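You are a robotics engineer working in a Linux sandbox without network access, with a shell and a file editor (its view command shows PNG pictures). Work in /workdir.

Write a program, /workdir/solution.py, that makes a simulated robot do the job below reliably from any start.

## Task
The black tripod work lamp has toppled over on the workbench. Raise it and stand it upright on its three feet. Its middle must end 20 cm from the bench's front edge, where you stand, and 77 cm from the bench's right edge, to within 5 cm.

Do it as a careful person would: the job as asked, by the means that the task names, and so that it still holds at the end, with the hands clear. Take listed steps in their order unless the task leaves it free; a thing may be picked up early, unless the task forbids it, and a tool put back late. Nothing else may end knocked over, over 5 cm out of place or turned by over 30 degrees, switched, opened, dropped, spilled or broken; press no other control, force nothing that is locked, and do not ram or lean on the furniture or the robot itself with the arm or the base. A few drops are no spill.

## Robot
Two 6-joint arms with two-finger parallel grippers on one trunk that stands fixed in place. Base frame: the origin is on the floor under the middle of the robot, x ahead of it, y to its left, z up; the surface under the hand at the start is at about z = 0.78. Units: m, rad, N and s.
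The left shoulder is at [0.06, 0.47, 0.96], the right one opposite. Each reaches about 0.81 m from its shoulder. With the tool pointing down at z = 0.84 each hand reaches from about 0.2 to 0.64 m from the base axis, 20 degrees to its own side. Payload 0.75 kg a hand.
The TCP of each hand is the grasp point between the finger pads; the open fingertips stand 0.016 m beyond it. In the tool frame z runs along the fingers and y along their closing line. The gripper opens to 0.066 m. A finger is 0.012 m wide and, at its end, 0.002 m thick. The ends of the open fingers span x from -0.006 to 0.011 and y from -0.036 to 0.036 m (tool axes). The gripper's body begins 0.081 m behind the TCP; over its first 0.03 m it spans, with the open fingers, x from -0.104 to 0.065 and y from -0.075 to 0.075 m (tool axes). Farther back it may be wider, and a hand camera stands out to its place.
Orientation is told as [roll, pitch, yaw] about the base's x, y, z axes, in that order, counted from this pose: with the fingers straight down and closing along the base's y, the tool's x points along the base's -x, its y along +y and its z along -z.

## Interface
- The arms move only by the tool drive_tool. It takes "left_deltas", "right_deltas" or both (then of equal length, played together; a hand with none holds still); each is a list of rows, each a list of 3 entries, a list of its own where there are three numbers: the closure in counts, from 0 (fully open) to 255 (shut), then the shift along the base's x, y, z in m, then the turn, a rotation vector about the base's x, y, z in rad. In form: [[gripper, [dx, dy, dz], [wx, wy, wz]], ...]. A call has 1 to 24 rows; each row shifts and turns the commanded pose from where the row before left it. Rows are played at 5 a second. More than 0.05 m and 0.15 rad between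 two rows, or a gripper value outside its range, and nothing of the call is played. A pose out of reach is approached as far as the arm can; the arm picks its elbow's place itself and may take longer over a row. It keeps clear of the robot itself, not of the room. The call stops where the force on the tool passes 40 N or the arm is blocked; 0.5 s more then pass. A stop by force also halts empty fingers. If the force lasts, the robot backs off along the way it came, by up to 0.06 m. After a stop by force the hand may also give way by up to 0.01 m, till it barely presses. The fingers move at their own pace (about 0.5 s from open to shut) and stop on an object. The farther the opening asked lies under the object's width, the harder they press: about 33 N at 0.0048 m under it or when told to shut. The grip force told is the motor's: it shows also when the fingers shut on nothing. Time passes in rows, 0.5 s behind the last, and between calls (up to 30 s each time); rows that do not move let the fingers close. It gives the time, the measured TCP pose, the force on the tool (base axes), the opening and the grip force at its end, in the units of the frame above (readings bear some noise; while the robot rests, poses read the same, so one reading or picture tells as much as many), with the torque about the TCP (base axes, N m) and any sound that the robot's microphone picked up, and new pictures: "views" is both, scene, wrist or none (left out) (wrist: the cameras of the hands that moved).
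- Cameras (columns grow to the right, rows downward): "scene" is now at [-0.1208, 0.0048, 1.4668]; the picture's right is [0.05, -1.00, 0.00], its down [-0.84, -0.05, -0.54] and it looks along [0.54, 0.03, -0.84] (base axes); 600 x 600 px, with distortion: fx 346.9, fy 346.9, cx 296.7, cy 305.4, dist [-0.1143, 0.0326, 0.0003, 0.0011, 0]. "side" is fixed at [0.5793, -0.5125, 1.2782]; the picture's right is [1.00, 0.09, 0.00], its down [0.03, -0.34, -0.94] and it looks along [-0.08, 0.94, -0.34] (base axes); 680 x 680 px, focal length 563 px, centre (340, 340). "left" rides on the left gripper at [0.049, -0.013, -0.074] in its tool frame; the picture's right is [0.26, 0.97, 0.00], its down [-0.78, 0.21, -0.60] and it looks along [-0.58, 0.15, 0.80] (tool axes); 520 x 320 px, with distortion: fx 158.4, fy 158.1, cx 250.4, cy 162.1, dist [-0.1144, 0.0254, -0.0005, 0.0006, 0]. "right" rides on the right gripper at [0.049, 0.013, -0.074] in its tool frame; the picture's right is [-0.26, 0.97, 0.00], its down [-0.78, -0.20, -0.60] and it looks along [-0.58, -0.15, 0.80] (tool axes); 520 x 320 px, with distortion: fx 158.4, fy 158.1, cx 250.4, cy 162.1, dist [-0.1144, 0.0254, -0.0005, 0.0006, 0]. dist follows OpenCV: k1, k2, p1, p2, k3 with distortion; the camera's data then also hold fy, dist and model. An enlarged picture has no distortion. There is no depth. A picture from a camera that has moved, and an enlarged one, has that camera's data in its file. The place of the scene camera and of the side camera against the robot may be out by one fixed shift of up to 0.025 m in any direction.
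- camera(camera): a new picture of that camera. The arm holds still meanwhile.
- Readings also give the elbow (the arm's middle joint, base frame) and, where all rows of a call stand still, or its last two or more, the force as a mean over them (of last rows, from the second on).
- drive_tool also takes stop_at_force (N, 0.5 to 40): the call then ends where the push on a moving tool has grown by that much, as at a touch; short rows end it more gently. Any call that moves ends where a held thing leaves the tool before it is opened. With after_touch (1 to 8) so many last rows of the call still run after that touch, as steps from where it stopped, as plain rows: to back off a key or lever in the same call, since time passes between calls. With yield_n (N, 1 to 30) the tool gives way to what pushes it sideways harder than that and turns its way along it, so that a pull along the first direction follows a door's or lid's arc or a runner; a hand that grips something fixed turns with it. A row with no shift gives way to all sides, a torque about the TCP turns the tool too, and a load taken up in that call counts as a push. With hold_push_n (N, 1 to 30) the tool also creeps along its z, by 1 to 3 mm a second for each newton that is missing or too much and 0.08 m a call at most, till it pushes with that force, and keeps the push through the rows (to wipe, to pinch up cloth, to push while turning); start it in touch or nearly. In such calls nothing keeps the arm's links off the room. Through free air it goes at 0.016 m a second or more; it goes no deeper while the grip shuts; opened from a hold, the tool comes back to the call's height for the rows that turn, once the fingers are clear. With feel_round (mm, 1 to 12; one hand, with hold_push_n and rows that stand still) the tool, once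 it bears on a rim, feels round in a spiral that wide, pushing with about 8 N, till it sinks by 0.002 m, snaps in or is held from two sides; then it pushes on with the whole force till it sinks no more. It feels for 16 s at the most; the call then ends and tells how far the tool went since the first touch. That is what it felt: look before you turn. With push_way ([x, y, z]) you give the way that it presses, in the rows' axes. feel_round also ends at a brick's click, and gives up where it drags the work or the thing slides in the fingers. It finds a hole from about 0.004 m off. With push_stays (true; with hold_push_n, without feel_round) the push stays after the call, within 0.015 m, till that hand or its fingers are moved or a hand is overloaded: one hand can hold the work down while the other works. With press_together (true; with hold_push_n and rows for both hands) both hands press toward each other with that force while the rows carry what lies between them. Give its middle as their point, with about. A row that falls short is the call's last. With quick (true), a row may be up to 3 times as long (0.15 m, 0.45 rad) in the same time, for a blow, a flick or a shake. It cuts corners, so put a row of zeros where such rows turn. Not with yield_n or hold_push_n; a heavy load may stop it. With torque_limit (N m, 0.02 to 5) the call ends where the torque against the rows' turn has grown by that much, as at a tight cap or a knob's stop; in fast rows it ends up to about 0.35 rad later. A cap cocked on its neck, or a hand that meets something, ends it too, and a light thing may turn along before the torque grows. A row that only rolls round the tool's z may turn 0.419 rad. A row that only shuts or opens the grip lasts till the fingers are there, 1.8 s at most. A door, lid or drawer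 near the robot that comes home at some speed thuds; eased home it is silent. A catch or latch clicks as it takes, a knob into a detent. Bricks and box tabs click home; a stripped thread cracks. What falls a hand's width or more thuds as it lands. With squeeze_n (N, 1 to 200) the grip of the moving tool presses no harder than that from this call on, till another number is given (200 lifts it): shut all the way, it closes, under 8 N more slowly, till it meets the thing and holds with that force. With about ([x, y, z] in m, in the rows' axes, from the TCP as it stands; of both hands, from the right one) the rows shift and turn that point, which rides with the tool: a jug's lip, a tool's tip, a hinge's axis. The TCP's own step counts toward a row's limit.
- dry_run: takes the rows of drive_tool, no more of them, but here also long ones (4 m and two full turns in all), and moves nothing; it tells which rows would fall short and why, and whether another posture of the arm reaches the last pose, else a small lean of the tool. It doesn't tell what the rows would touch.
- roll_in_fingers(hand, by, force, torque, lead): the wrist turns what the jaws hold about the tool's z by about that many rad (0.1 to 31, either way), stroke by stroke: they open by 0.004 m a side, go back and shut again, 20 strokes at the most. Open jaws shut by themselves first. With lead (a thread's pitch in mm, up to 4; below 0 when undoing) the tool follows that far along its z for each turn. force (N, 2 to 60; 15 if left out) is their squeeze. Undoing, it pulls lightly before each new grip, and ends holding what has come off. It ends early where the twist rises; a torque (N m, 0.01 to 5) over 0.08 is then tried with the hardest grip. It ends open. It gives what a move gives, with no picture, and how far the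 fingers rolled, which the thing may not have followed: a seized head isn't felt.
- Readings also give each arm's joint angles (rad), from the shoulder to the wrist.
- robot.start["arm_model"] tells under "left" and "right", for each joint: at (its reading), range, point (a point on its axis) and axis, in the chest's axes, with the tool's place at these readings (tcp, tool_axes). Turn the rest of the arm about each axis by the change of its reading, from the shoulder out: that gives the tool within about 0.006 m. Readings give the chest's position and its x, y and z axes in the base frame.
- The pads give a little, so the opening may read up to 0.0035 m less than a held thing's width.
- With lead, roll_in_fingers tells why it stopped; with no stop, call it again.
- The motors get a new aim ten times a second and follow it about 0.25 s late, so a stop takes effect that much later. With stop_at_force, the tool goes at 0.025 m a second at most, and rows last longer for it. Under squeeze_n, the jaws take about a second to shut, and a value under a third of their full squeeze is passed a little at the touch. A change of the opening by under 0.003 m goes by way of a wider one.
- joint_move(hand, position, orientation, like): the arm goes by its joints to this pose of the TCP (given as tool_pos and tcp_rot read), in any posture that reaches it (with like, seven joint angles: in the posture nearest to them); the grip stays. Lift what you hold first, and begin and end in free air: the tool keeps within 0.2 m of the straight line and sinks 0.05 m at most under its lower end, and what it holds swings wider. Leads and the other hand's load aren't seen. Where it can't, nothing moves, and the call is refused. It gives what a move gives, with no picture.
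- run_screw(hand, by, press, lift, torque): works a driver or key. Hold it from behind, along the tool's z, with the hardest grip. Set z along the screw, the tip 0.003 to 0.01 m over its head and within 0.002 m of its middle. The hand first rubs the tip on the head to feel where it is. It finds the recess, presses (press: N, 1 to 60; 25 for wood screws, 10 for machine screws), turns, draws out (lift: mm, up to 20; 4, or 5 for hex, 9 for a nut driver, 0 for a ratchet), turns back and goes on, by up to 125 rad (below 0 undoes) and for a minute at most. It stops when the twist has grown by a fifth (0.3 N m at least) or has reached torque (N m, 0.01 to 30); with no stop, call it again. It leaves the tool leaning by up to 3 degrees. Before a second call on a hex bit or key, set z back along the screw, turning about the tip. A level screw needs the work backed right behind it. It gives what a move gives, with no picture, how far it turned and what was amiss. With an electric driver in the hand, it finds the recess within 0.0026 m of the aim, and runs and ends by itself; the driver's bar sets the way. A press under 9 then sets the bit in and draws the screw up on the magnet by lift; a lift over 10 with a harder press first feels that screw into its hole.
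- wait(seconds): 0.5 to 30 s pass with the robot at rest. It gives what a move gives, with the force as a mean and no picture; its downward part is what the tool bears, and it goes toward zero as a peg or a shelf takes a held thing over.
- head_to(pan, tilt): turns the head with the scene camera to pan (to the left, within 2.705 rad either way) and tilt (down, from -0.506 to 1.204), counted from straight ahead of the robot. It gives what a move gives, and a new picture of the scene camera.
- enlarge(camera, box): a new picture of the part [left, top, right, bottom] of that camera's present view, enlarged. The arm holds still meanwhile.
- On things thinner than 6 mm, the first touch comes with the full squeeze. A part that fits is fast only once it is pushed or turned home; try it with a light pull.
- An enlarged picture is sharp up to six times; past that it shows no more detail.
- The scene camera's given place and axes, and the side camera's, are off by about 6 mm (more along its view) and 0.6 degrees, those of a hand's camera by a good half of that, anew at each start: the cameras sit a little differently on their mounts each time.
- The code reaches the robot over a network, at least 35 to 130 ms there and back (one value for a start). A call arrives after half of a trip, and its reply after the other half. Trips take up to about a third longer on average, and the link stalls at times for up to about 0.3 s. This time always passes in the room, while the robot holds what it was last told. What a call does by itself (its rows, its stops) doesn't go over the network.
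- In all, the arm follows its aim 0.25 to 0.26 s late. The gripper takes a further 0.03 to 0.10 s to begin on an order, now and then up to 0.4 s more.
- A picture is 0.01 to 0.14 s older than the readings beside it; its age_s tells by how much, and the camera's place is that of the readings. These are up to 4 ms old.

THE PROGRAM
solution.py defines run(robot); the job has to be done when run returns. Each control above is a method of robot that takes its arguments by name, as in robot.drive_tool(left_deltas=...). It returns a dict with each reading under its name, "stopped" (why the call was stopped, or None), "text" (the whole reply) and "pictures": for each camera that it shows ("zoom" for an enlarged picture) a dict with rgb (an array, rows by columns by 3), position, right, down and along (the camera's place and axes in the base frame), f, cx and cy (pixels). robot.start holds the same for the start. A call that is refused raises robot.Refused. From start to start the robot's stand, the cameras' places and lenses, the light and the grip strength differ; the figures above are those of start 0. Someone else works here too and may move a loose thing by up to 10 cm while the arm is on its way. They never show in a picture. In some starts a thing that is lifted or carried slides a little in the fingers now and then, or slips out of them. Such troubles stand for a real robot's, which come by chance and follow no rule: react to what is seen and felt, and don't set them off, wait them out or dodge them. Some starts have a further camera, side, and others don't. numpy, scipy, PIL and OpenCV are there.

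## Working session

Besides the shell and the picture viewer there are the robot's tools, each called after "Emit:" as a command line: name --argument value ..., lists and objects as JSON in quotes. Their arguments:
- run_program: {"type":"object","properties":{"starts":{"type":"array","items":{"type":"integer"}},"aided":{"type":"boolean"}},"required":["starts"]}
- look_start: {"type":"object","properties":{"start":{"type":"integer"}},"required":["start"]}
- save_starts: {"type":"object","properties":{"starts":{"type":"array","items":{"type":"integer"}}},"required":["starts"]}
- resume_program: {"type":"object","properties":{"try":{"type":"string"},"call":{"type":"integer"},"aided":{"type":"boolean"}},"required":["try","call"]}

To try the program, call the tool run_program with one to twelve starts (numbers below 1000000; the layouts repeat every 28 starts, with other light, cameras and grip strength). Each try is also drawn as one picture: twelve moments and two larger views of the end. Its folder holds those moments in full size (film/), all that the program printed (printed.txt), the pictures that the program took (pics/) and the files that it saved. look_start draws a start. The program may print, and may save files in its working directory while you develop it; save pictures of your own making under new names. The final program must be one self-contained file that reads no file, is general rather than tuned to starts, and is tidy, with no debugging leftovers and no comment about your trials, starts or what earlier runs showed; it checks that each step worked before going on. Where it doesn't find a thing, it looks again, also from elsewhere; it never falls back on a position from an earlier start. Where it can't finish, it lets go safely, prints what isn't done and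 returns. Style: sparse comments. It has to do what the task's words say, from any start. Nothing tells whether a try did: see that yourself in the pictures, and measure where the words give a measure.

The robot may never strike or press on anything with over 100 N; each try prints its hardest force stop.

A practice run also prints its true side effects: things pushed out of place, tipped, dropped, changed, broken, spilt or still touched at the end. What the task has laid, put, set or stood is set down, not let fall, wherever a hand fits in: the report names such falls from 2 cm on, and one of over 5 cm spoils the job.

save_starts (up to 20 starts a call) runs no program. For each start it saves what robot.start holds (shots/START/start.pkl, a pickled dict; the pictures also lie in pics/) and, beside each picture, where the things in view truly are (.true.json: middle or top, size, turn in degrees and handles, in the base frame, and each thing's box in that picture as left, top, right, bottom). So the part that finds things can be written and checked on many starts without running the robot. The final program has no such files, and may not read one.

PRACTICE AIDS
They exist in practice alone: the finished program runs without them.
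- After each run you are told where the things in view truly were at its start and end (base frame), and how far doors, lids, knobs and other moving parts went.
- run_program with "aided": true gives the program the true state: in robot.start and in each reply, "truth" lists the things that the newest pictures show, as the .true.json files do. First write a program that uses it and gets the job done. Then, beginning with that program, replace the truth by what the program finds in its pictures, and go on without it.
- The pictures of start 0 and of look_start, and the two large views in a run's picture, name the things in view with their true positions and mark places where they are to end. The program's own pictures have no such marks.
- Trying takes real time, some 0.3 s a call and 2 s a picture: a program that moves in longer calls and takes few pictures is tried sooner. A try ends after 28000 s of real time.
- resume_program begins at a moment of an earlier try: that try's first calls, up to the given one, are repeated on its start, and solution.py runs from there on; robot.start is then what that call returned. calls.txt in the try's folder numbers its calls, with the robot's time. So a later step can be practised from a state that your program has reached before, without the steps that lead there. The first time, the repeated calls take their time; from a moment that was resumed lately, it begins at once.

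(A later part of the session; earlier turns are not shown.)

View /workdir/v/m0.png

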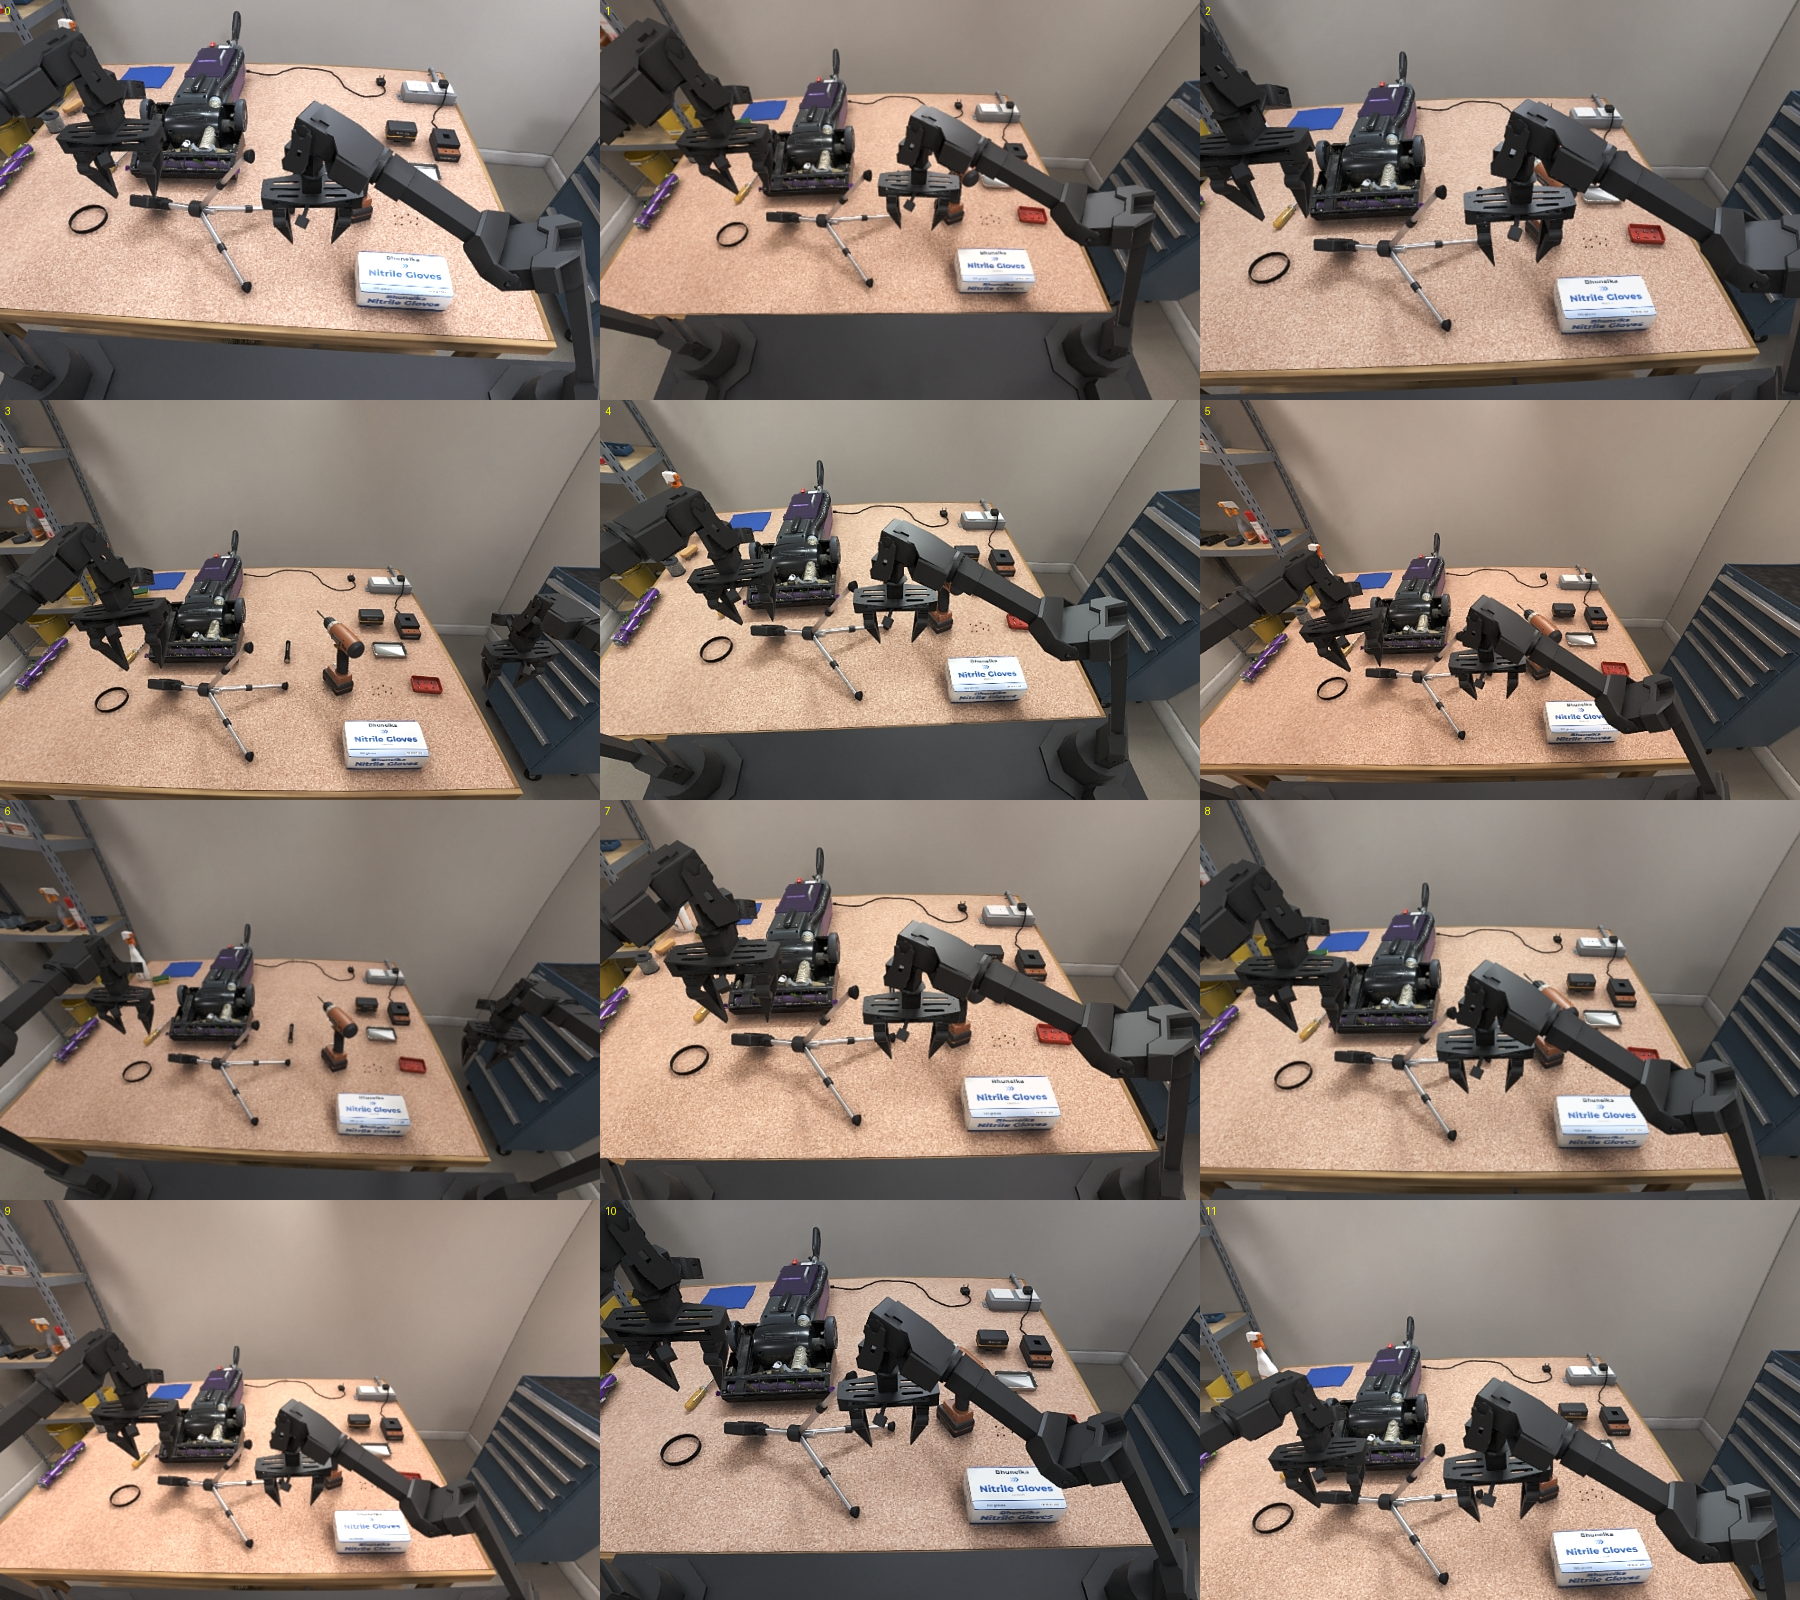

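```bash
cd /workdir; cat > solution.py <<'E'
import numpy as np, pickle, time
def proj(p, X):
    d=np.asarray(X)-p['position']; x=d@p['right']/(d@p['along']); y=d@p['down']/(d@p['along'])
    if 'dist' in p:
        k=p['dist']; r2=x*x+y*y; s=1+k[0]*r2+k[1]*r2*r2; x*=s;y*=s
    return p['cx']+p['f']*x, p['cy']+p['f']*y
def run(robot):
    out={}
    print([m for m in dir(robot) if not m.startswith('_')])
    s=robot.start
    print(s.get('truth'))
    r=np.array(s['right_tool_pos']); l=np.array(s['left_tool_pos'])
    n=12
    dr=(np.array([0.38,-0.42,1.12])-r)/n; dl=(np.array([0.33,0.56,1.12])-l)/n
    a=robot.drive_tool(left_deltas=[[0,dl.tolist(),[0,0,0]]]*n,right_deltas=[[0,dr.tolist(),[0,0,0]]]*n,views='both')
    print(a['text']); print(a.keys())
    out['a']=a
    for cam in ['scene','side']:
        c=robot.camera(camera=cam); out[cam]=c
        p=c['pictures'][cam]
        for name,X,h in [('all',[0.575,0.26,0.88],0.24),('head',[0.595,0.41,0.83],0.09),('hub',[0.58,0.30,0.85],0.09)]:
            u,v=proj(p,X); R=h*p['f']/np.linalg.norm(np.array(X)-p['position'])
            z=robot.enlarge(camera=cam,box=[int(u-R),int(v-R),int(u+R),int(v+R)])
            print(z['text']); out[cam+name]=z
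    pickle.dump(out,open('explore.pkl','wb'))
E
```

```text
(no output)
```

Emit:
run_program --starts '[0]' --aided true

```text
start 0: the program ran to its end; ended at 3 s after 9 calls; force stops 0; side effects: none; picture: runs/003_start0/film.png
truly, at the start (base frame, m): tripod work lamp middle [0.575, 0.244, 0.856], turned 1.0 degrees; bench front edge top [0.38, 0.25, 0.78], turned -90.0 degrees; box of nitrile gloves middle [0.38, -0.23, 0.813], turned -90.0 degrees; brown cordless drill middle [0.636, -0.136, 0.916], turned 25.0 degrees; yellow direction slider middle [0.659, -0.126, 0.951], slid to 0.0 (shut -0.005, open 0.005); drill trigger middle [0.673, -0.12, 0.934], slid to -0.0 (shut 0.0, open 0.008); drill clutch ring middle [0.702, -0.106, 0.978], turned to 60.0 degrees (shut 0.0, open 120.0); work lamp head middle [0.602, 0.446, 0.83], turned to -0.0 degrees (shut 0.0, open 50.0)
truly, at the end (base frame, m): tripod work lamp middle [0.575, 0.244, 0.856], turned 1.0 degrees; bench front edge top [0.38, 0.25, 0.78], turned -90.0 degrees; box of nitrile gloves middle [0.38, -0.23, 0.813], turned -90.0 degrees; work lamp head middle [0.602, 0.446, 0.83], turned to -0.0 degrees (shut 0.0, open 50.0); new belt middle [0.575, 0.65, 0.786]; red screw tray middle [0.65, -0.44, 0.79], turned -96.0 degrees; brown cordless drill middle [0.636, -0.136, 0.916], turned 25.0 degrees; yellow direction slider middle [0.659, -0.126, 0.951], slid to 0.0 (shut -0.005, open 0.005)
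truly, parts that move: yellow direction slider slides from -5 (shut) to 5 (open) mm: 0 at the start, 0 to 0 on the way, 0 at the end; drill trigger slides from 0 (shut) to 8 (open) mm: -0 at the start, -0 to -0 on the way, -0 at the end; drill clutch ring turns from 0 (shut) to 120 (open) degrees: 60 at the start, 60 to 60 on the way, 60 at the end; work lamp head turns from 0 (shut) to 50 (open) degrees: -0 at the start, -0 to -0 on the way, -0 at the end
 [0.78, 0.846]}, {'name': 'brown cordless drill', 'centre': [0.636, -0.136, 0.916], 'size': [0.126, 0.057, 0.18], 'yaw': 25.0, 'tilt': 180, 'foot_top_z': [0.826, 1.006]}, {'name': 'yellow direction slider', 'centre': [0.659, -0.126, 0.951], 'moves': 'slides', 'axis': [0.42, -0.91, 0.0], 'now': 0.0, 'shut_open': [-0.005, 0.005]}, {'name': 'drill trigger', 'centre': [0.673, -0.12, 0.934], 'moves': 'slides', 'axis': [-0.91, -0.42, 0.0], 'now': -0.0, 'shut_open': [0.0, 0.008]}, {'name': 'drill clutch ring', 'centre': [0.702, -0.106, 0.978], 'moves': 'turns', 'axis': [0.91, 0.42, 0.0], 'pivot': [0.703, -0.106, 0.978], 'now': 60.0, 'shut_open': [0.0, 120.0]}, {'name': 'work lamp head', 'centre': [0.602, 0.446, 0.83], 'moves': 'turns', 'axis': [-0.68, 0.31, 0.66], 'pivot': [0.588, 0.401, 0.836], 'now': -0.0, 'shut_open': [0.0, 50.0]}]
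time: 3.0
left_tool_pos: [0.3268, 0.5581, 1.1209]
left_tcp_rot: [-0.005, 0.01, -0.002]
left_force: [-10.3, -3.4, -10.1]
left_wrist_torque: [-0.08, -0.01, 0.0]
left_grip_width: 0.0661
left_finger_force: 0.0
left_joint angles: [-0.319, -0.234, 0.0, 1.62, 0.002, 1.768, -0.323]
left_elbow: [0.048, 0.4643, 1.2652]
right_tool_pos: [0.3828, -0.4186, 1.1186]
right_tcp_rot: [0.004, 0.031, 0.002]
right_force: [1.3, 1.2, -7.9]
right_wrist_torque: [-0.03, -0.35, -0.05]
right_grip_width: 0.066
right_finger_force: 0.1
right_joint angles: [0.152, -0.072, 0.0, 1.459, 0.009, 1.785, 0.152]
right_elbow: [0.0957, -0.4631, 1.2646]
left joints allow a turn about the tool's z of: [2.618, -3.316]
right joints allow a turn about the tool's z of: [2.793, -3.142]
chest position: [0.0001, 0.0001, 0.96]
chest axes: [[1.0, 0.0, 0.0], [0.0, 1.0, 0.0], [0.0, 0.0, 1.0]]
head pan, tilt: [0.056, 1.0]
dict_keys(['stopped', 'text', 'time', 'left_tool_pos', 'left_tcp_rot', 'left_force', 'left_wrist_torque', 'left_grip_width', 'left_finger_force', 'left_joint angles', 'left_elbow', 'right_tool_pos', 'right_tcp_rot', 'right_force', 'right_wrist_torque', 'right_grip_width', 'right_finger_force', 'right_joint angles', 'right_elbow', "left joints allow a turn about the tool's z of", "right joints allow a turn about the tool's z of", 'chest position', 'chest axes', 'head pan, tilt', 'truth', 'pictures'])
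3.17 times; it has an f, cx and cy of its own
9.16 times; it has an f, cx and cy of its own
8.83 times; it has an f, cx and cy of its own
2.19 times; it has an f, cx and cy of its own
6.87 times; it has an f, cx and cy of its own
6.13 times; it has an f, cx and cy of its own
```

```bash
cd /workdir; ls -R runs/003_start0; cat runs/003_start0/calls.txt; head -c 1500 runs/003_start0/printed.txt; cat runs/003_start0/pics/*zoom*.json
```

```text
runs/003_start0:
calls.txt
explore.pkl
film
film.png
pics
printed.txt
solution.py

runs/003_start0/film:
00_0s.png
01_0s.png
02_3s.png
03_3s.png
04_3s.png
05_3s.png
06_3s.png
07_3s.png
08_3s.png
09_3s.png
10_3s.png
11_3s.png

runs/003_start0/pics:
000_left.json
000_left.png
000_right.json
000_right.png
000_scene.json
000_scene.png
000_side.json
000_side.png
001_left.json
001_left.png
001_right.json
001_right.png
001_scene.json
001_scene.png
002_scene.json
002_scene.png
003_zoom.json
003_zoom.png
004_zoom.json
004_zoom.png
005_zoom.json
005_zoom.png
006_side.json
006_side.png
007_zoom.json
007_zoom.png
008_zoom.json
008_zoom.png
009_zoom.json
009_zoom.png
1 3.0 s drive_tool
2 3.0 s camera
3 3.1 s enlarge
4 3.1 s enlarge
5 3.2 s enlarge
6 3.3 s camera
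7 3.3 s enlarge
8 3.4 s enlarge
9 3.4 s enlarge
['Refused', 'start']
[{'name': 'tripod work lamp', 'centre': [0.575, 0.244, 0.856], 'size': [0.323, 0.304, 0.325], 'yaw': 1.0, 'tilt': 98, 'foot_top_z': [0.629, 1.083]}, {'name': 'bench front edge', 'top': [0.38, 0.25, 0.78], 'size': [1.56, 0.25], 'yaw': -90.0}, {'name': 'box of nitrile gloves', 'centre': [0.38, -0.23, 0.813], 'size': [0.215, 0.122, 0.066], 'yaw': -90.0, 'tilt': 0, 'foot_top_z': [0.78, 0.846]}, {'name': 'brown cordless drill', 'centre': [0.636, -0.136, 0.916], 'size': [0.126, 0.057, 0.18], 'yaw': 25.0, 'tilt': 180, 'foot_top_z': [0.826, 1.006]}, {'name': 'yellow direction slider', 'centre': [0.659, -0.126, 0.951], 'moves': 'slides', 'axis': [0.42, -0.91, 0.0], 'now': 0.0, 'shut_open': [-0.005, 0.005]}, {'name': 'drill trigger', 'centre': [0.673, -0.12, 0.934], 'moves': 'slides', 'axis': [-0.91, -0.42, 0.0], 'now': -0.0, 'shut_open': [0.0, 0.008]}, {'name': 'drill clutch ring', 'centre': [0.702, -0.106, 0.978], 'moves': 'turns', 'axis': [0.91, 0.42, 0.0], 'pivot': [0.703, -0.106, 0.978], 'now': 60.0, 'shut_open': [0.0, 120.0]}, {'name': 'work lamp head', 'centre': [0.602, 0.446, 0.83], 'moves': 'turns', 'axis': [-0.68, 0.31, 0.66], 'pivot': [0.588, 0.401, 0.836], 'now': -0.0, 'shut_open': [0.0, 50.0]}]
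time: 3.0
left_tool_pos: [0.3268, 0.5581, 1.1209]
left_tcp_rot: [-0.005, 0.01, -0.002]
left_force: [-10.3, -3.4, -10.1]
left_wrist_torque: [-0.08, -0.01, 0.0]
left_grip_width: 0.0661
left_finger_force: 0.0
left_joint angles: [-0.319, -0.234, 0.0, 1.62, 0.002, 1.{"position": [-0.1208, 0.0047, 1.4668], "right": [0.055, -0.9985, 0.0], "down": [-0.8401, -0.0463, -0.5405], "along": [0.5397, 0.0298, -0.8413], "f": 1100.3, "cx": 587.1, "cy": 667.7, "age_s": 0.031}{"position": [-0.1208, 0.0047, 1.4668], "right": [0.055, -0.9985, 0.0], "down": [-0.8401, -0.0463, -0.5405], "along": [0.5397, 0.0298, -0.8413], "f": 3178.6, "cx": 1555.8, "cy": 1250.7, "age_s": 0.025}{"position": [-0.1208, 0.0047, 1.4668], "right": [0.055, -0.9985, 0.0], "down": [-0.8401, -0.0463, -0.5405], "along": [0.5397, 0.0298, -0.8413], "f": 3063.8, "cx": 1176.6, "cy": 1218.4, "age_s": 0.051}{"position": [0.5793, -0.5125, 1.2782], "right": [0.9961, 0.088, 0.0], "down": [0.0299, -0.3387, -0.9404], "along": [-0.0828, 0.9368, -0.34], "f": 1231.9, "cx": 249.3, "cy": 179.3, "age_s": 0.017}{"position": [0.5793, -0.5125, 1.2782], "right": [0.9961, 0.088, 0.0], "down": [0.0299, -0.3387, -0.9404], "along": [-0.0828, 0.9368, -0.34], "f": 3870.0, "cx": -27.5, "cy": -75.6, "age_s": 0.044}{"position": [0.5793, -0.5125, 1.2782], "right": [0.9961, 0.088, 0.0], "down": [0.0299, -0.3387, -0.9404], "along": [-0.0828, 0.9368, -0.34], "f": 3451.6, "cx": 67.4, "cy": -144.0, "age_s": 0.038}
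```

```bash
cd /workdir; python3 -c "
from PIL import Image
M=Image.new('RGB',(600*3,1280))
for i,n in enumerate([3,4,5,7,8,9]):
    im=Image.open(f'runs/003_start0/pics/00{n}_zoom.png').convert('RGB'); print(im.size)
    M.paste(im.resize((600,600)),((i%3)*600,(i//3)*600))
M.crop((0,0,1800,1200)).save('v/z.png')
"
```

```text
(600, 600)
(600, 600)
(600, 600)
(680, 680)
(680, 680)
(680, 680)
```

View /workdir/v/z.png

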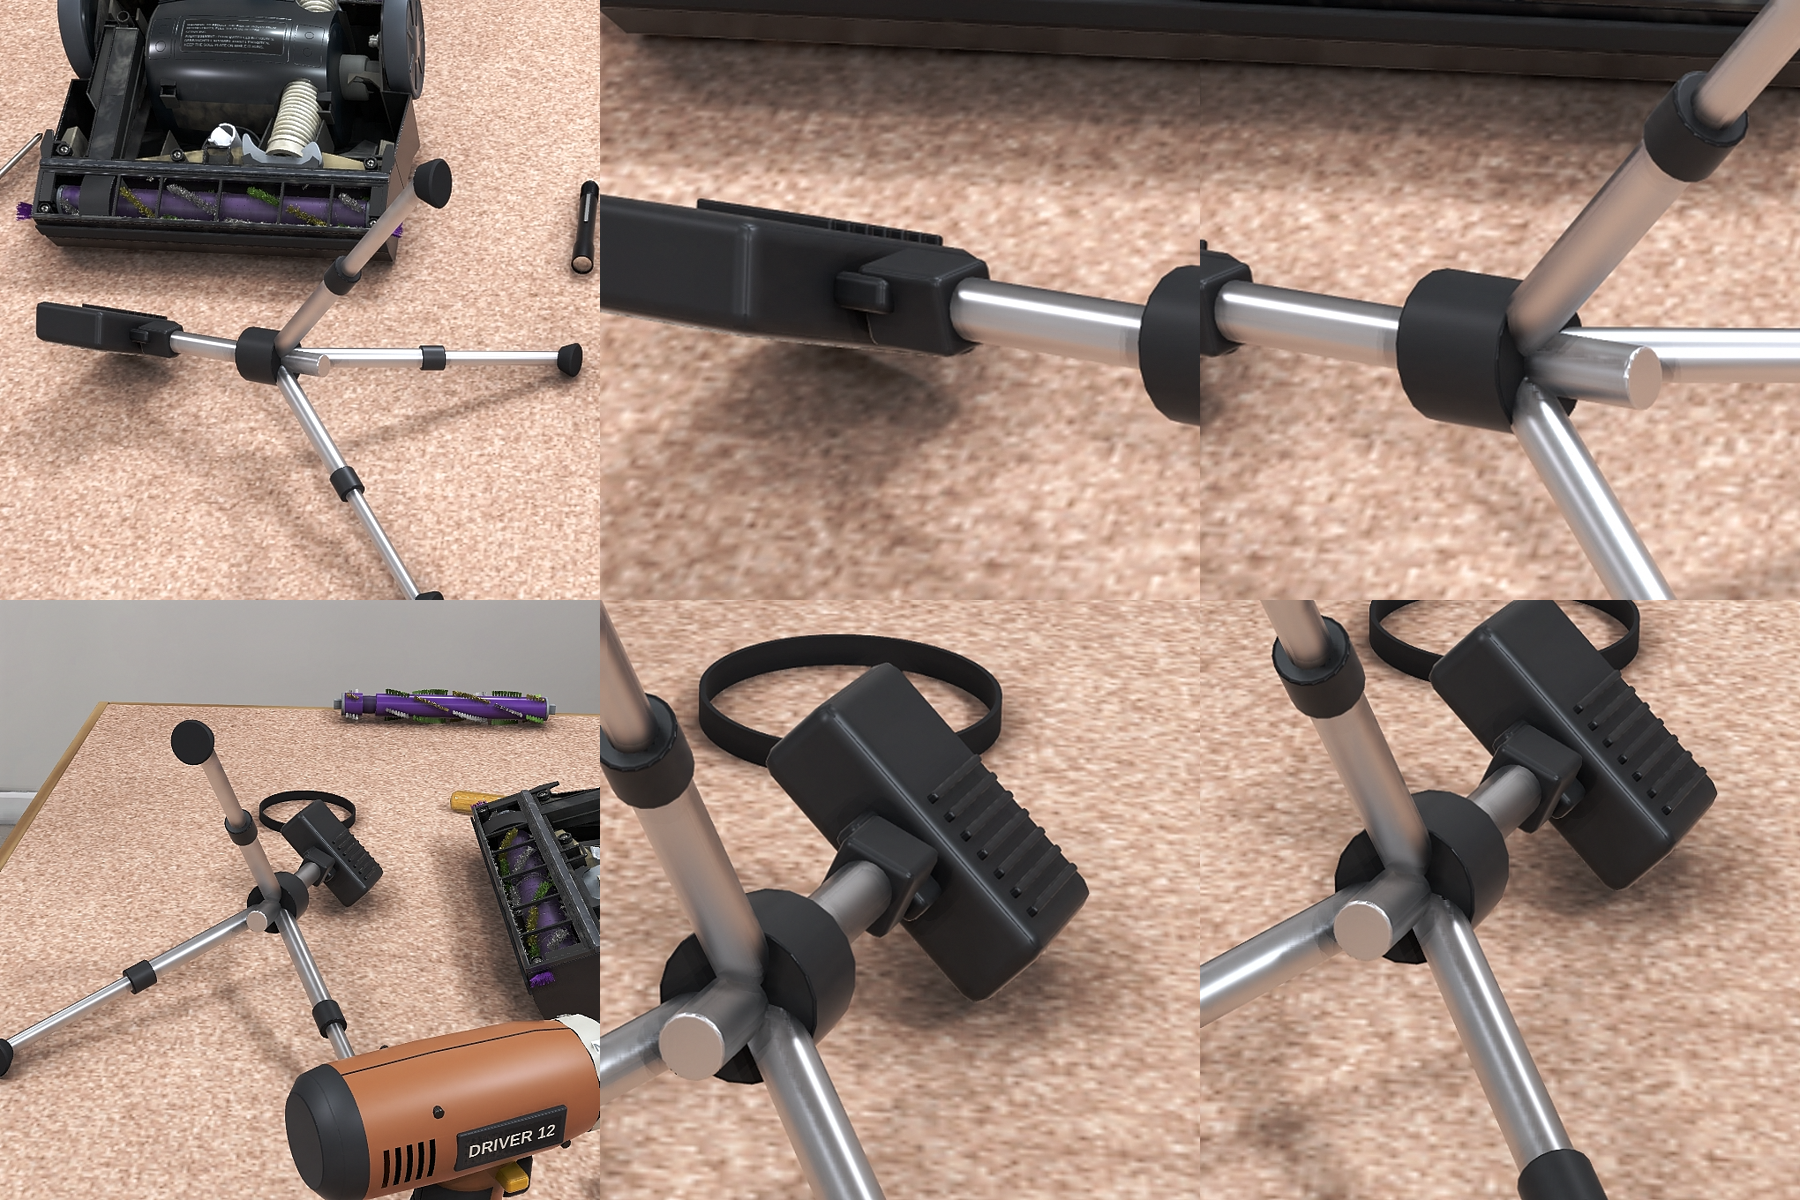

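View /workdir/runs/003_start0/film.png

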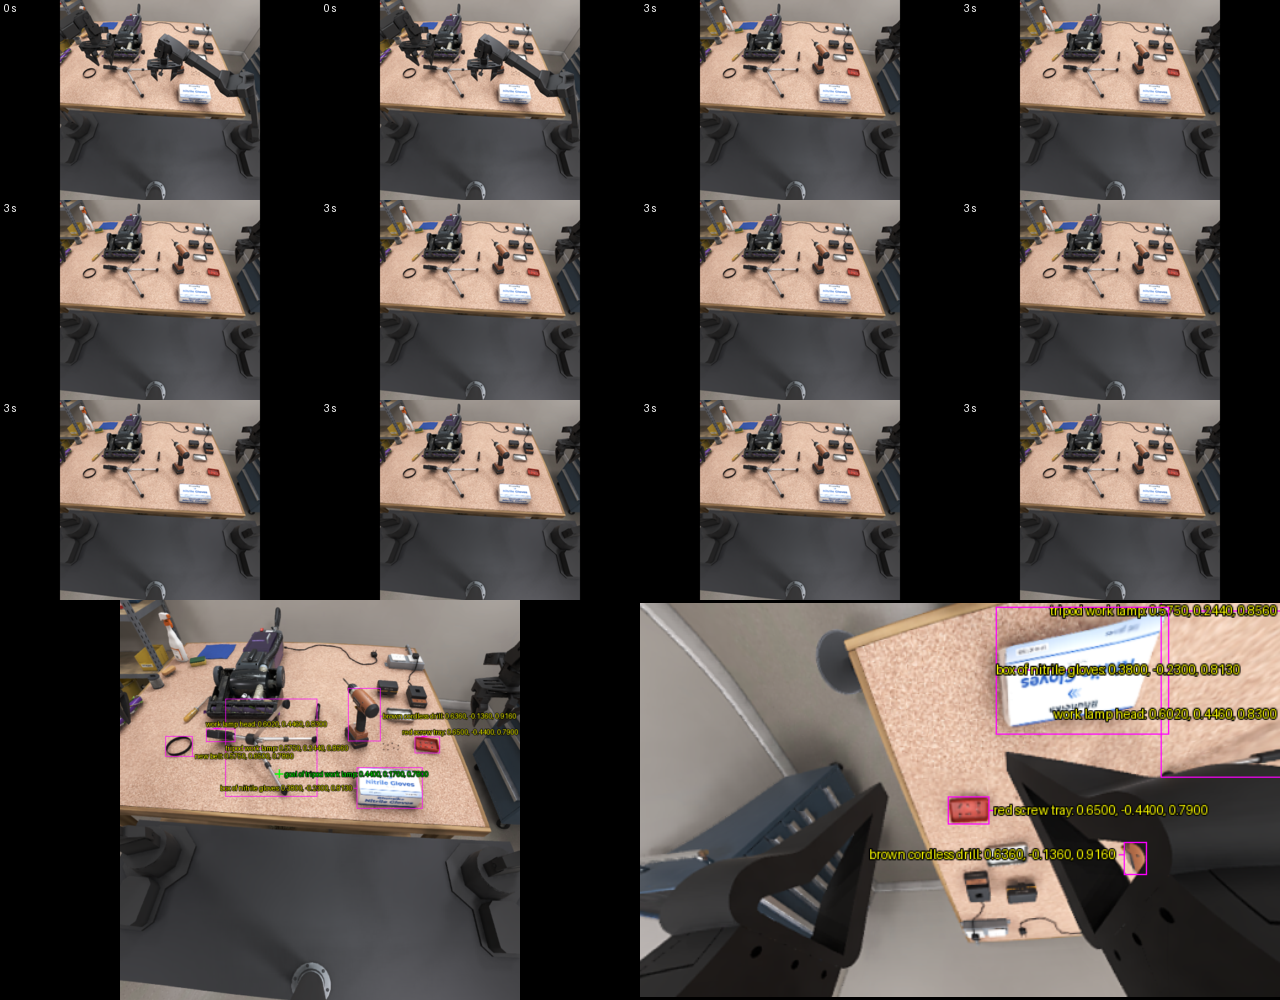

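```bash
cd /workdir; cat > tri.py <<'E'
import numpy as np, json
def cam(path):
    d=json.load(open(path)); return {k:(np.array(v) if isinstance(v,list) else v) for k,v in d.items()}
def ray(c,u,v):
    d=c['along']+c['right']*(u-c['cx'])/c['f']+c['down']*(v-c['cy'])/c['f']; return c['position'],d/np.linalg.norm(d)
def tri(*rs):
    A=np.zeros((3,3));b=np.zeros(3)
    for o,d in rs:
        M=np.eye(3)-np.outer(d,d);A+=M;b+=M@o
    X=np.linalg.solve(A,b); return X,[np.linalg.norm(np.cross(X-o,d)) for o,d in rs]
if __name__=='__main__':
    a=cam('runs/003_start0/pics/003_zoom.json');b=cam('runs/003_start0/pics/007_zoom.json')
    k=680/600
    P={'topfoot':((433,183),(193,142)),'topcollar':((343,276),(241,226)),'hub':((260,354),(278,302)),'stub':((323,364),(257,322)),
       'nearcollar':((347,483),(140,376)),'farcollar':((433,358),(330,416)),'nearfoot':((428,607),(-2,458)),'head':((92,327),(333,253)),'knuckle':((160,340),(319,268))}
    for n,(p,q) in P.items():
        X,e=tri(ray(a,*p),ray(b,q[0]*k,q[1]*k)); print(n,X.round(4),np.round(e,4))
E
python3 tri.py
```

```text
topfoot [0.5038 0.1367 1.0513] [0.0019 0.0019]
topcollar [0.5291 0.2158 0.9594] [0.0024 0.0024]
hub [0.5565 0.3062 0.8553] [0.0012 0.0012]
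stub [0.5408 0.2511 0.8637] [0.0006 0.0006]
nearcollar [0.4507 0.2233 0.8265] [0.0009 0.0009]
farcollar [0.5976 0.1765 0.8265] [0.0033 0.0033]
nearfoot [0.3562 0.1504 0.797 ] [0.0002 0.0002]
head [0.606  0.4672 0.8305] [0.0036 0.0036]
knuckle [0.5897 0.4034 0.8394] [0.0013 0.0013]
```

```bash
cd /workdir; cat > exp_common.py <<'E'
import numpy as np, pickle, time
from scipy.spatial.transform import Rotation as Rot
DOWN=np.diag([-1.,1.,-1.])
def unit(v): return np.asarray(v,float)/np.linalg.norm(v)
def proj(p, X):
    d=np.asarray(X)-p['position']; x=d@p['right']/(d@p['along']); y=d@p['down']/(d@p['along'])
    if 'dist' in p:
        k=p['dist']; r2=x*x+y*y; s=1+k[0]*r2+k[1]*r2*r2; x*=s;y*=s
    return p['cx']+p['f']*x, p['cy']+p['f']*y
class Arm:
    def __init__(s,robot,hand):
        s.robot=robot;s.hand=hand;s.r=robot.start;s.grip=0
        s.p,s.R=s.read()
    def read(s):
        return np.array(s.r[s.hand+'_tool_pos']),Rot.from_euler('xyz',s.r[s.hand+'_tcp_rot']).as_matrix()@DOWN
    def path(s,poses,step=0.03,turn=0.1,**kw):
        rows=[]
        for p,R in poses:
            w=Rot.from_matrix(R@s.R.T).as_rotvec(); d=np.asarray(p)-s.p
            n=max(1,int(np.ceil(max(np.linalg.norm(d)/step,np.linalg.norm(w)/turn))))
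            rows+=[[s.grip,(d/n).tolist(),(w/n).tolist()]]*n
            s.p=np.array(p,float);s.R=R
        for i in range(0,len(rows),24):
            s.r=s.robot.drive_tool(**{s.hand+'_deltas':rows[i:i+24]},**kw)
            s.log()
            if s.r['stopped']: break
        return s.r
    def go(s,p,R,**kw): return s.path([(p,R)],**kw)
    def close(s,g,**kw):
        s.grip=g; s.r=s.robot.drive_tool(**{s.hand+'_deltas':[[g,[0,0,0],[0,0,0]]]*4},**kw); s.log(); return s.r
    def log(s):
        p,R=s.read();h=s.hand
        print('t',s.r['time'],h,'cmd',s.p.round(3),'err',((p-s.p)*1000).round(1),np.degrees(Rot.from_matrix(R@s.R.T).as_rotvec()).round(1),'F',s.r[h+'_force'],'T',s.r[h+'_wrist_torque'],'w',s.r[h+'_grip_width'],s.r[h+'_finger_force'],'q',s.r[h+'_joint angles'],s.r['stopped'] or '')
def zoom(robot,cam,p,X,h):
    u,v=proj(p,X); R=h*p['f']/np.linalg.norm(np.array(X)-p['position']); H,W=p['rgb'].shape[:2]
    return robot.enlarge(camera=cam,box=[max(0,int(u-R)),max(0,int(v-R)),min(W,int(u+R)),min(H,int(v+R))])
E
cat exp_common.py > solution.py; cat >> solution.py <<'E'
def run(robot):
    out=[]
    Rr=Arm(robot,'right'); Rr.go([0.38,-0.42,1.12],DOWN)
    L=Arm(robot,'left')
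    a=unit([0.29,0.947,-0.139]); piv=np.array([0.588,0.401,0.836])
    up=unit(np.array([0,0,1.])-a*a[2]); side=np.cross(a,up)
    g=piv-0.04*a
    def pose(phi,flip,back):
        z=-(np.cos(phi)*up-np.sin(phi)*side); x=a*flip
        return g-z*back,np.c_[x,np.cross(z,x),z]
    L.go([0.33,0.56,1.15],DOWN)
    for i in range(2): L.go(L.p,L.R)
    for cam in ['scene','side']:
        c=robot.camera(camera=cam); out.append(c); p=c['pictures'][cam]
        out.append(zoom(robot,cam,p,[0.54,0.24,0.88],0.27))
    for phi,flip,back in [(0.3,1,0.3),(0.3,1,0.2),(0.3,1,0.1),(0.9,1,0.1),(0.9,1,0.3)]:
        out.append(L.go(*pose(phi,flip,back),views='wrist'))
        out.append(robot.enlarge(camera='left',box=[100,0,420,320]))
    L.go([0.4,0.45,1.15],DOWN)
    for phi,flip,back in [(0.3,-1,0.3),(0.3,-1,0.2),(0.3,-1,0.1),(0.9,-1,0.1),(0.9,-1,0.3)]:
        out.append(L.go(*pose(phi,flip,back),views='wrist'))
        out.append(robot.enlarge(camera='left',box=[100,0,420,320]))
        if back==0.1: robot.camera(camera='side')
E
```

```text
(no output)
```

Emit:
run_program --starts '[0]' --aided true

```text
start 0: the program ran to its end; ended at 34 s after 31 calls; force stops 0; side effects: none; picture: runs/004_start0/film.png
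truly, at the start (base frame, m): tripod work lamp middle [0.575, 0.244, 0.856], turned 1.0 degrees; bench front edge top [0.38, 0.25, 0.78], turned -90.0 degrees; box of nitrile gloves middle [0.38, -0.23, 0.813], turned -90.0 degrees; brown cordless drill middle [0.636, -0.136, 0.916], turned 25.0 degrees; yellow direction slider middle [0.659, -0.126, 0.951], slid to 0.0 (shut -0.005, open 0.005); drill trigger middle [0.673, -0.12, 0.934], slid to -0.0 (shut 0.0, open 0.008); drill clutch ring middle [0.702, -0.106, 0.978], turned to 60.0 degrees (shut 0.0, open 120.0); work lamp head middle [0.602, 0.446, 0.83], turned to -0.0 degrees (shut 0.0, open 50.0)
truly, at the end (base frame, m): tripod work lamp middle [0.575, 0.244, 0.856], turned 1.0 degrees; bench front edge top [0.38, 0.25, 0.78], turned -90.0 degrees; work lamp head middle [0.602, 0.446, 0.83], turned to -0.0 degrees (shut 0.0, open 50.0); box of nitrile gloves middle [0.38, -0.23, 0.813], turned -90.0 degrees; new belt middle [0.575, 0.65, 0.786]; brown cordless drill middle [0.636, -0.136, 0.916], turned 25.0 degrees; red screw tray middle [0.65, -0.44, 0.79], turned -96.0 degrees; yellow direction slider middle [0.659, -0.126, 0.951], slid to 0.0 (shut -0.005, open 0.005)
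truly, parts that move: yellow direction slider slides from -5 (shut) to 5 (open) mm: 0 at the start, 0 to 0 on the way, 0 at the end; drill trigger slides from 0 (shut) to 8 (open) mm: -0 at the start, -0 to -0 on the way, -0 at the end; drill clutch ring turns from 0 (shut) to 120 (open) degrees: 60 at the start, 60 to 60 on the way, 60 at the end; work lamp head turns from 0 (shut) to 50 (open) degrees: -0 at the start, -0 to -0 on the way, -0 at the end; worn bristle barrel turns from 0 (shut) to 360 (open) degrees: -0 at the start, -0 to -0 on the way, -0 at the end; yellow lamp switch turns from -12 (shut) to 12 (open) degrees: -12 at the start, -12 to -12 on the way, -12 at the end; white height cam turns from 0 (shut) to 180 (open) degrees: 0 at the start, 0 to 0 on the way, 0 at the end
 cmd [0.33 0.56 1.15] err [-2.1 -1.4 -0.2] [-0.6  0.1 -0.1] F [-11.6, -4.4, -12.3] T [0.16, -0.29, 0.03] w 0.0661 0.0 q [-0.326, -0.211, 0.0, 1.499, 0.009, 1.859, -0.326] 
t 6.9 left cmd [0.33 0.56 1.15] err [-2.1 -0.4  0.4] [-0.6  0.  -0.1] F [-10.7, -4.1, -11.2] T [0.14, -0.26, 0.04] w 0.0661 0.1 q [-0.328, -0.211, 0.0, 1.497, 0.009, 1.861, -0.328] 
t 7.7 left cmd [0.33 0.56 1.15] err [-2.  -0.4  0.6] [-0.6  0.   0. ] F [-9.3, -5.0, -11.6] T [0.18, -0.28, 0.06] w 0.0661 0.1 q [-0.33, -0.211, 0.0, 1.496, 0.009, 1.861, -0.328] 
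t 12.3 left cmd [0.503 0.427 1.125] err [-2.9  3.2 -1.8] [-0.2  1.8  0.4] F [-17.3, 0.3, -11.1] T [0.09, -0.29, 0.11] w 0.0661 0.1 q [-0.009, 0.152, 0.0, 1.196, 0.218, 1.573, -1.82] 
t 13.7 left cmd [0.528 0.406 1.031] err [-1.4  3.2  3.3] [-0.4  1.   0.1] F [2.5, 0.8, 6.1] T [0.03, 0.31, -0.03] w 0.0661 0.1 q [0.04, 0.215, 0.0, 1.414, 0.222, 1.278, -1.841] 
t 15.1 left cmd [0.552 0.384 0.936] err [-1.9  2.6  3. ] [-0.4  1.1  0.1] F [3.0, 0.5, 6.2] T [0.07, 0.26, -0.07] w 0.0661 0.0 q [0.087, 0.358, 0.0, 1.522, 0.236, 1.023, -1.855] 
t 16.9 left cmd [0.504 0.394 0.903] err [ 3.9 -2.2 -6.7] [ 1.   6.9 -1.6] F [15.9, -0.9, -5.3] T [-0.2, 0.07, -0.26] w 0.0661 0.1 q [0.045, 0.161, 0.0, 2.185, 1.408, 0.298, -3.054] 
t 18.9 left cmd [0.359 0.457 1.026] err [ 7.2 -2.4  1.6] [ 0.8  5.8 -1.3] F [10.6, 1.7, 1.3] T [0.04, -0.17, 0.13] w 0.0661 0.0 q [-0.265, -0.55, 0.0, 2.395, 0.745, 0.78, -2.48] 
t 23.5 left cmd [0.4  0.45 1.15] err [ 3.2 -1.   4.2] [-4.6 -0.2 -0.3] F [-15.3, -1.4, -13.6] T [0.08, -0.24, 0.06] w 0.0661 0.1 q [0.014, -0.007, 0.0, 1.262, 0.084, 1.881, 0.035] 
t 26.8 left cmd [0.503 0.427 1.125] err [3.7 1.4 5.7] [-0.9 -4.1  0.8] F [-1.6, 1.7, 3.1] T [-0.09, 0.32, -0.11] w 0.0661 0.1 q [-0.009, 0.106, 0.0, 1.25, 0.23, 1.463, 1.306] 
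t 28.2 left cmd [0.528 0.406 1.031] err [4.  2.9 8. ] [-0.7 -4.5  1.2] F [2.9, 0.2, 6.5] T [0.11, 0.26, -0.05] w 0.0661 0.0 q [0.044, 0.168, 0.0, 1.482, 0.227, 1.157, 1.295] 
t 29.6 left cmd [0.552 0.384 0.936] err [3.6 2.7 7.9] [-0.7 -4.5  1.1] F [3.1, 0.4, 6.5] T [0.09, 0.27, -0.08] w 0.0661 0.1 q [0.089, 0.316, 0.0, 1.59, 0.246, 0.897, 1.276] 
t 31.6 left cmd [0.504 0.394 0.903] err [ 3.4 -0.5 -5.7] [-0.3 -2.8  0.7] F [14.0, -1.3, -6.0] T [0.16, 0.2, 0.13] w 0.0661 0.0 q [0.051, 0.166, 0.0, 2.299, 2.3, 0.368, -0.803] 
t 33.7 left cmd [0.359 0.457 1.026] err [ 7.4 -0.   2. ] [-1.3 -4.   1.2] F [11.4, 2.4, 2.5] T [0.03, -0.13, 0.18] w 0.0661 0.1 q [-0.307, -0.607, 0.0, 2.522, 1.044, 0.658, 0.375]
```

```bash
cd /workdir; ls runs/004_start0/pics | grep png | tr '\n' ' '; cat > mont.py <<'E'
import sys
from PIL import Image, ImageDraw
def mont(files,out,cols=4,w=450):
    ims=[Image.open(f).convert('RGB') for f in files]
    ims=[im.resize((w,int(im.size[1]*w/im.size[0])),Image.LANCZOS) for im in ims]
    rows=[ims[i:i+cols] for i in range(0,len(ims),cols)]
    M=Image.new('RGB',(cols*w,sum(max(i.size[1] for i in r) for r in rows)));y=0;k=0
    for r in rows:
        for j,im in enumerate(r):
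            ImageDraw.Draw(im).text((4,4),files[k].split('/')[-1][:-4],fill='yellow');k+=1
            M.paste(im,(j*w,y))
        y+=max(i.size[1] for i in r)
    M.save(out)
if __name__=='__main__': mont(sys.argv[4:],sys.argv[1],int(sys.argv[2]),int(sys.argv[3]))
E
python3 mont.py v/a.png 4 400 $(ls runs/004_start0/pics/*zoom.png | tail -10) $(ls runs/004_start0/pics/*side.png | tail -2)
```

```text
000_left.png 000_right.png 000_scene.png 000_side.png 006_scene.png 007_zoom.png 008_side.png 009_zoom.png 010_left.png 011_zoom.png 012_left.png 014_zoom.png 015_left.png 016_zoom.png 017_left.png 018_zoom.png 019_left.png 021_zoom.png 023_left.png 025_zoom.png 026_left.png 027_zoom.png 028_left.png 029_zoom.png 030_side.png 031_left.png 032_zoom.png 033_side.png 034_left.png 036_zoom.png 
```

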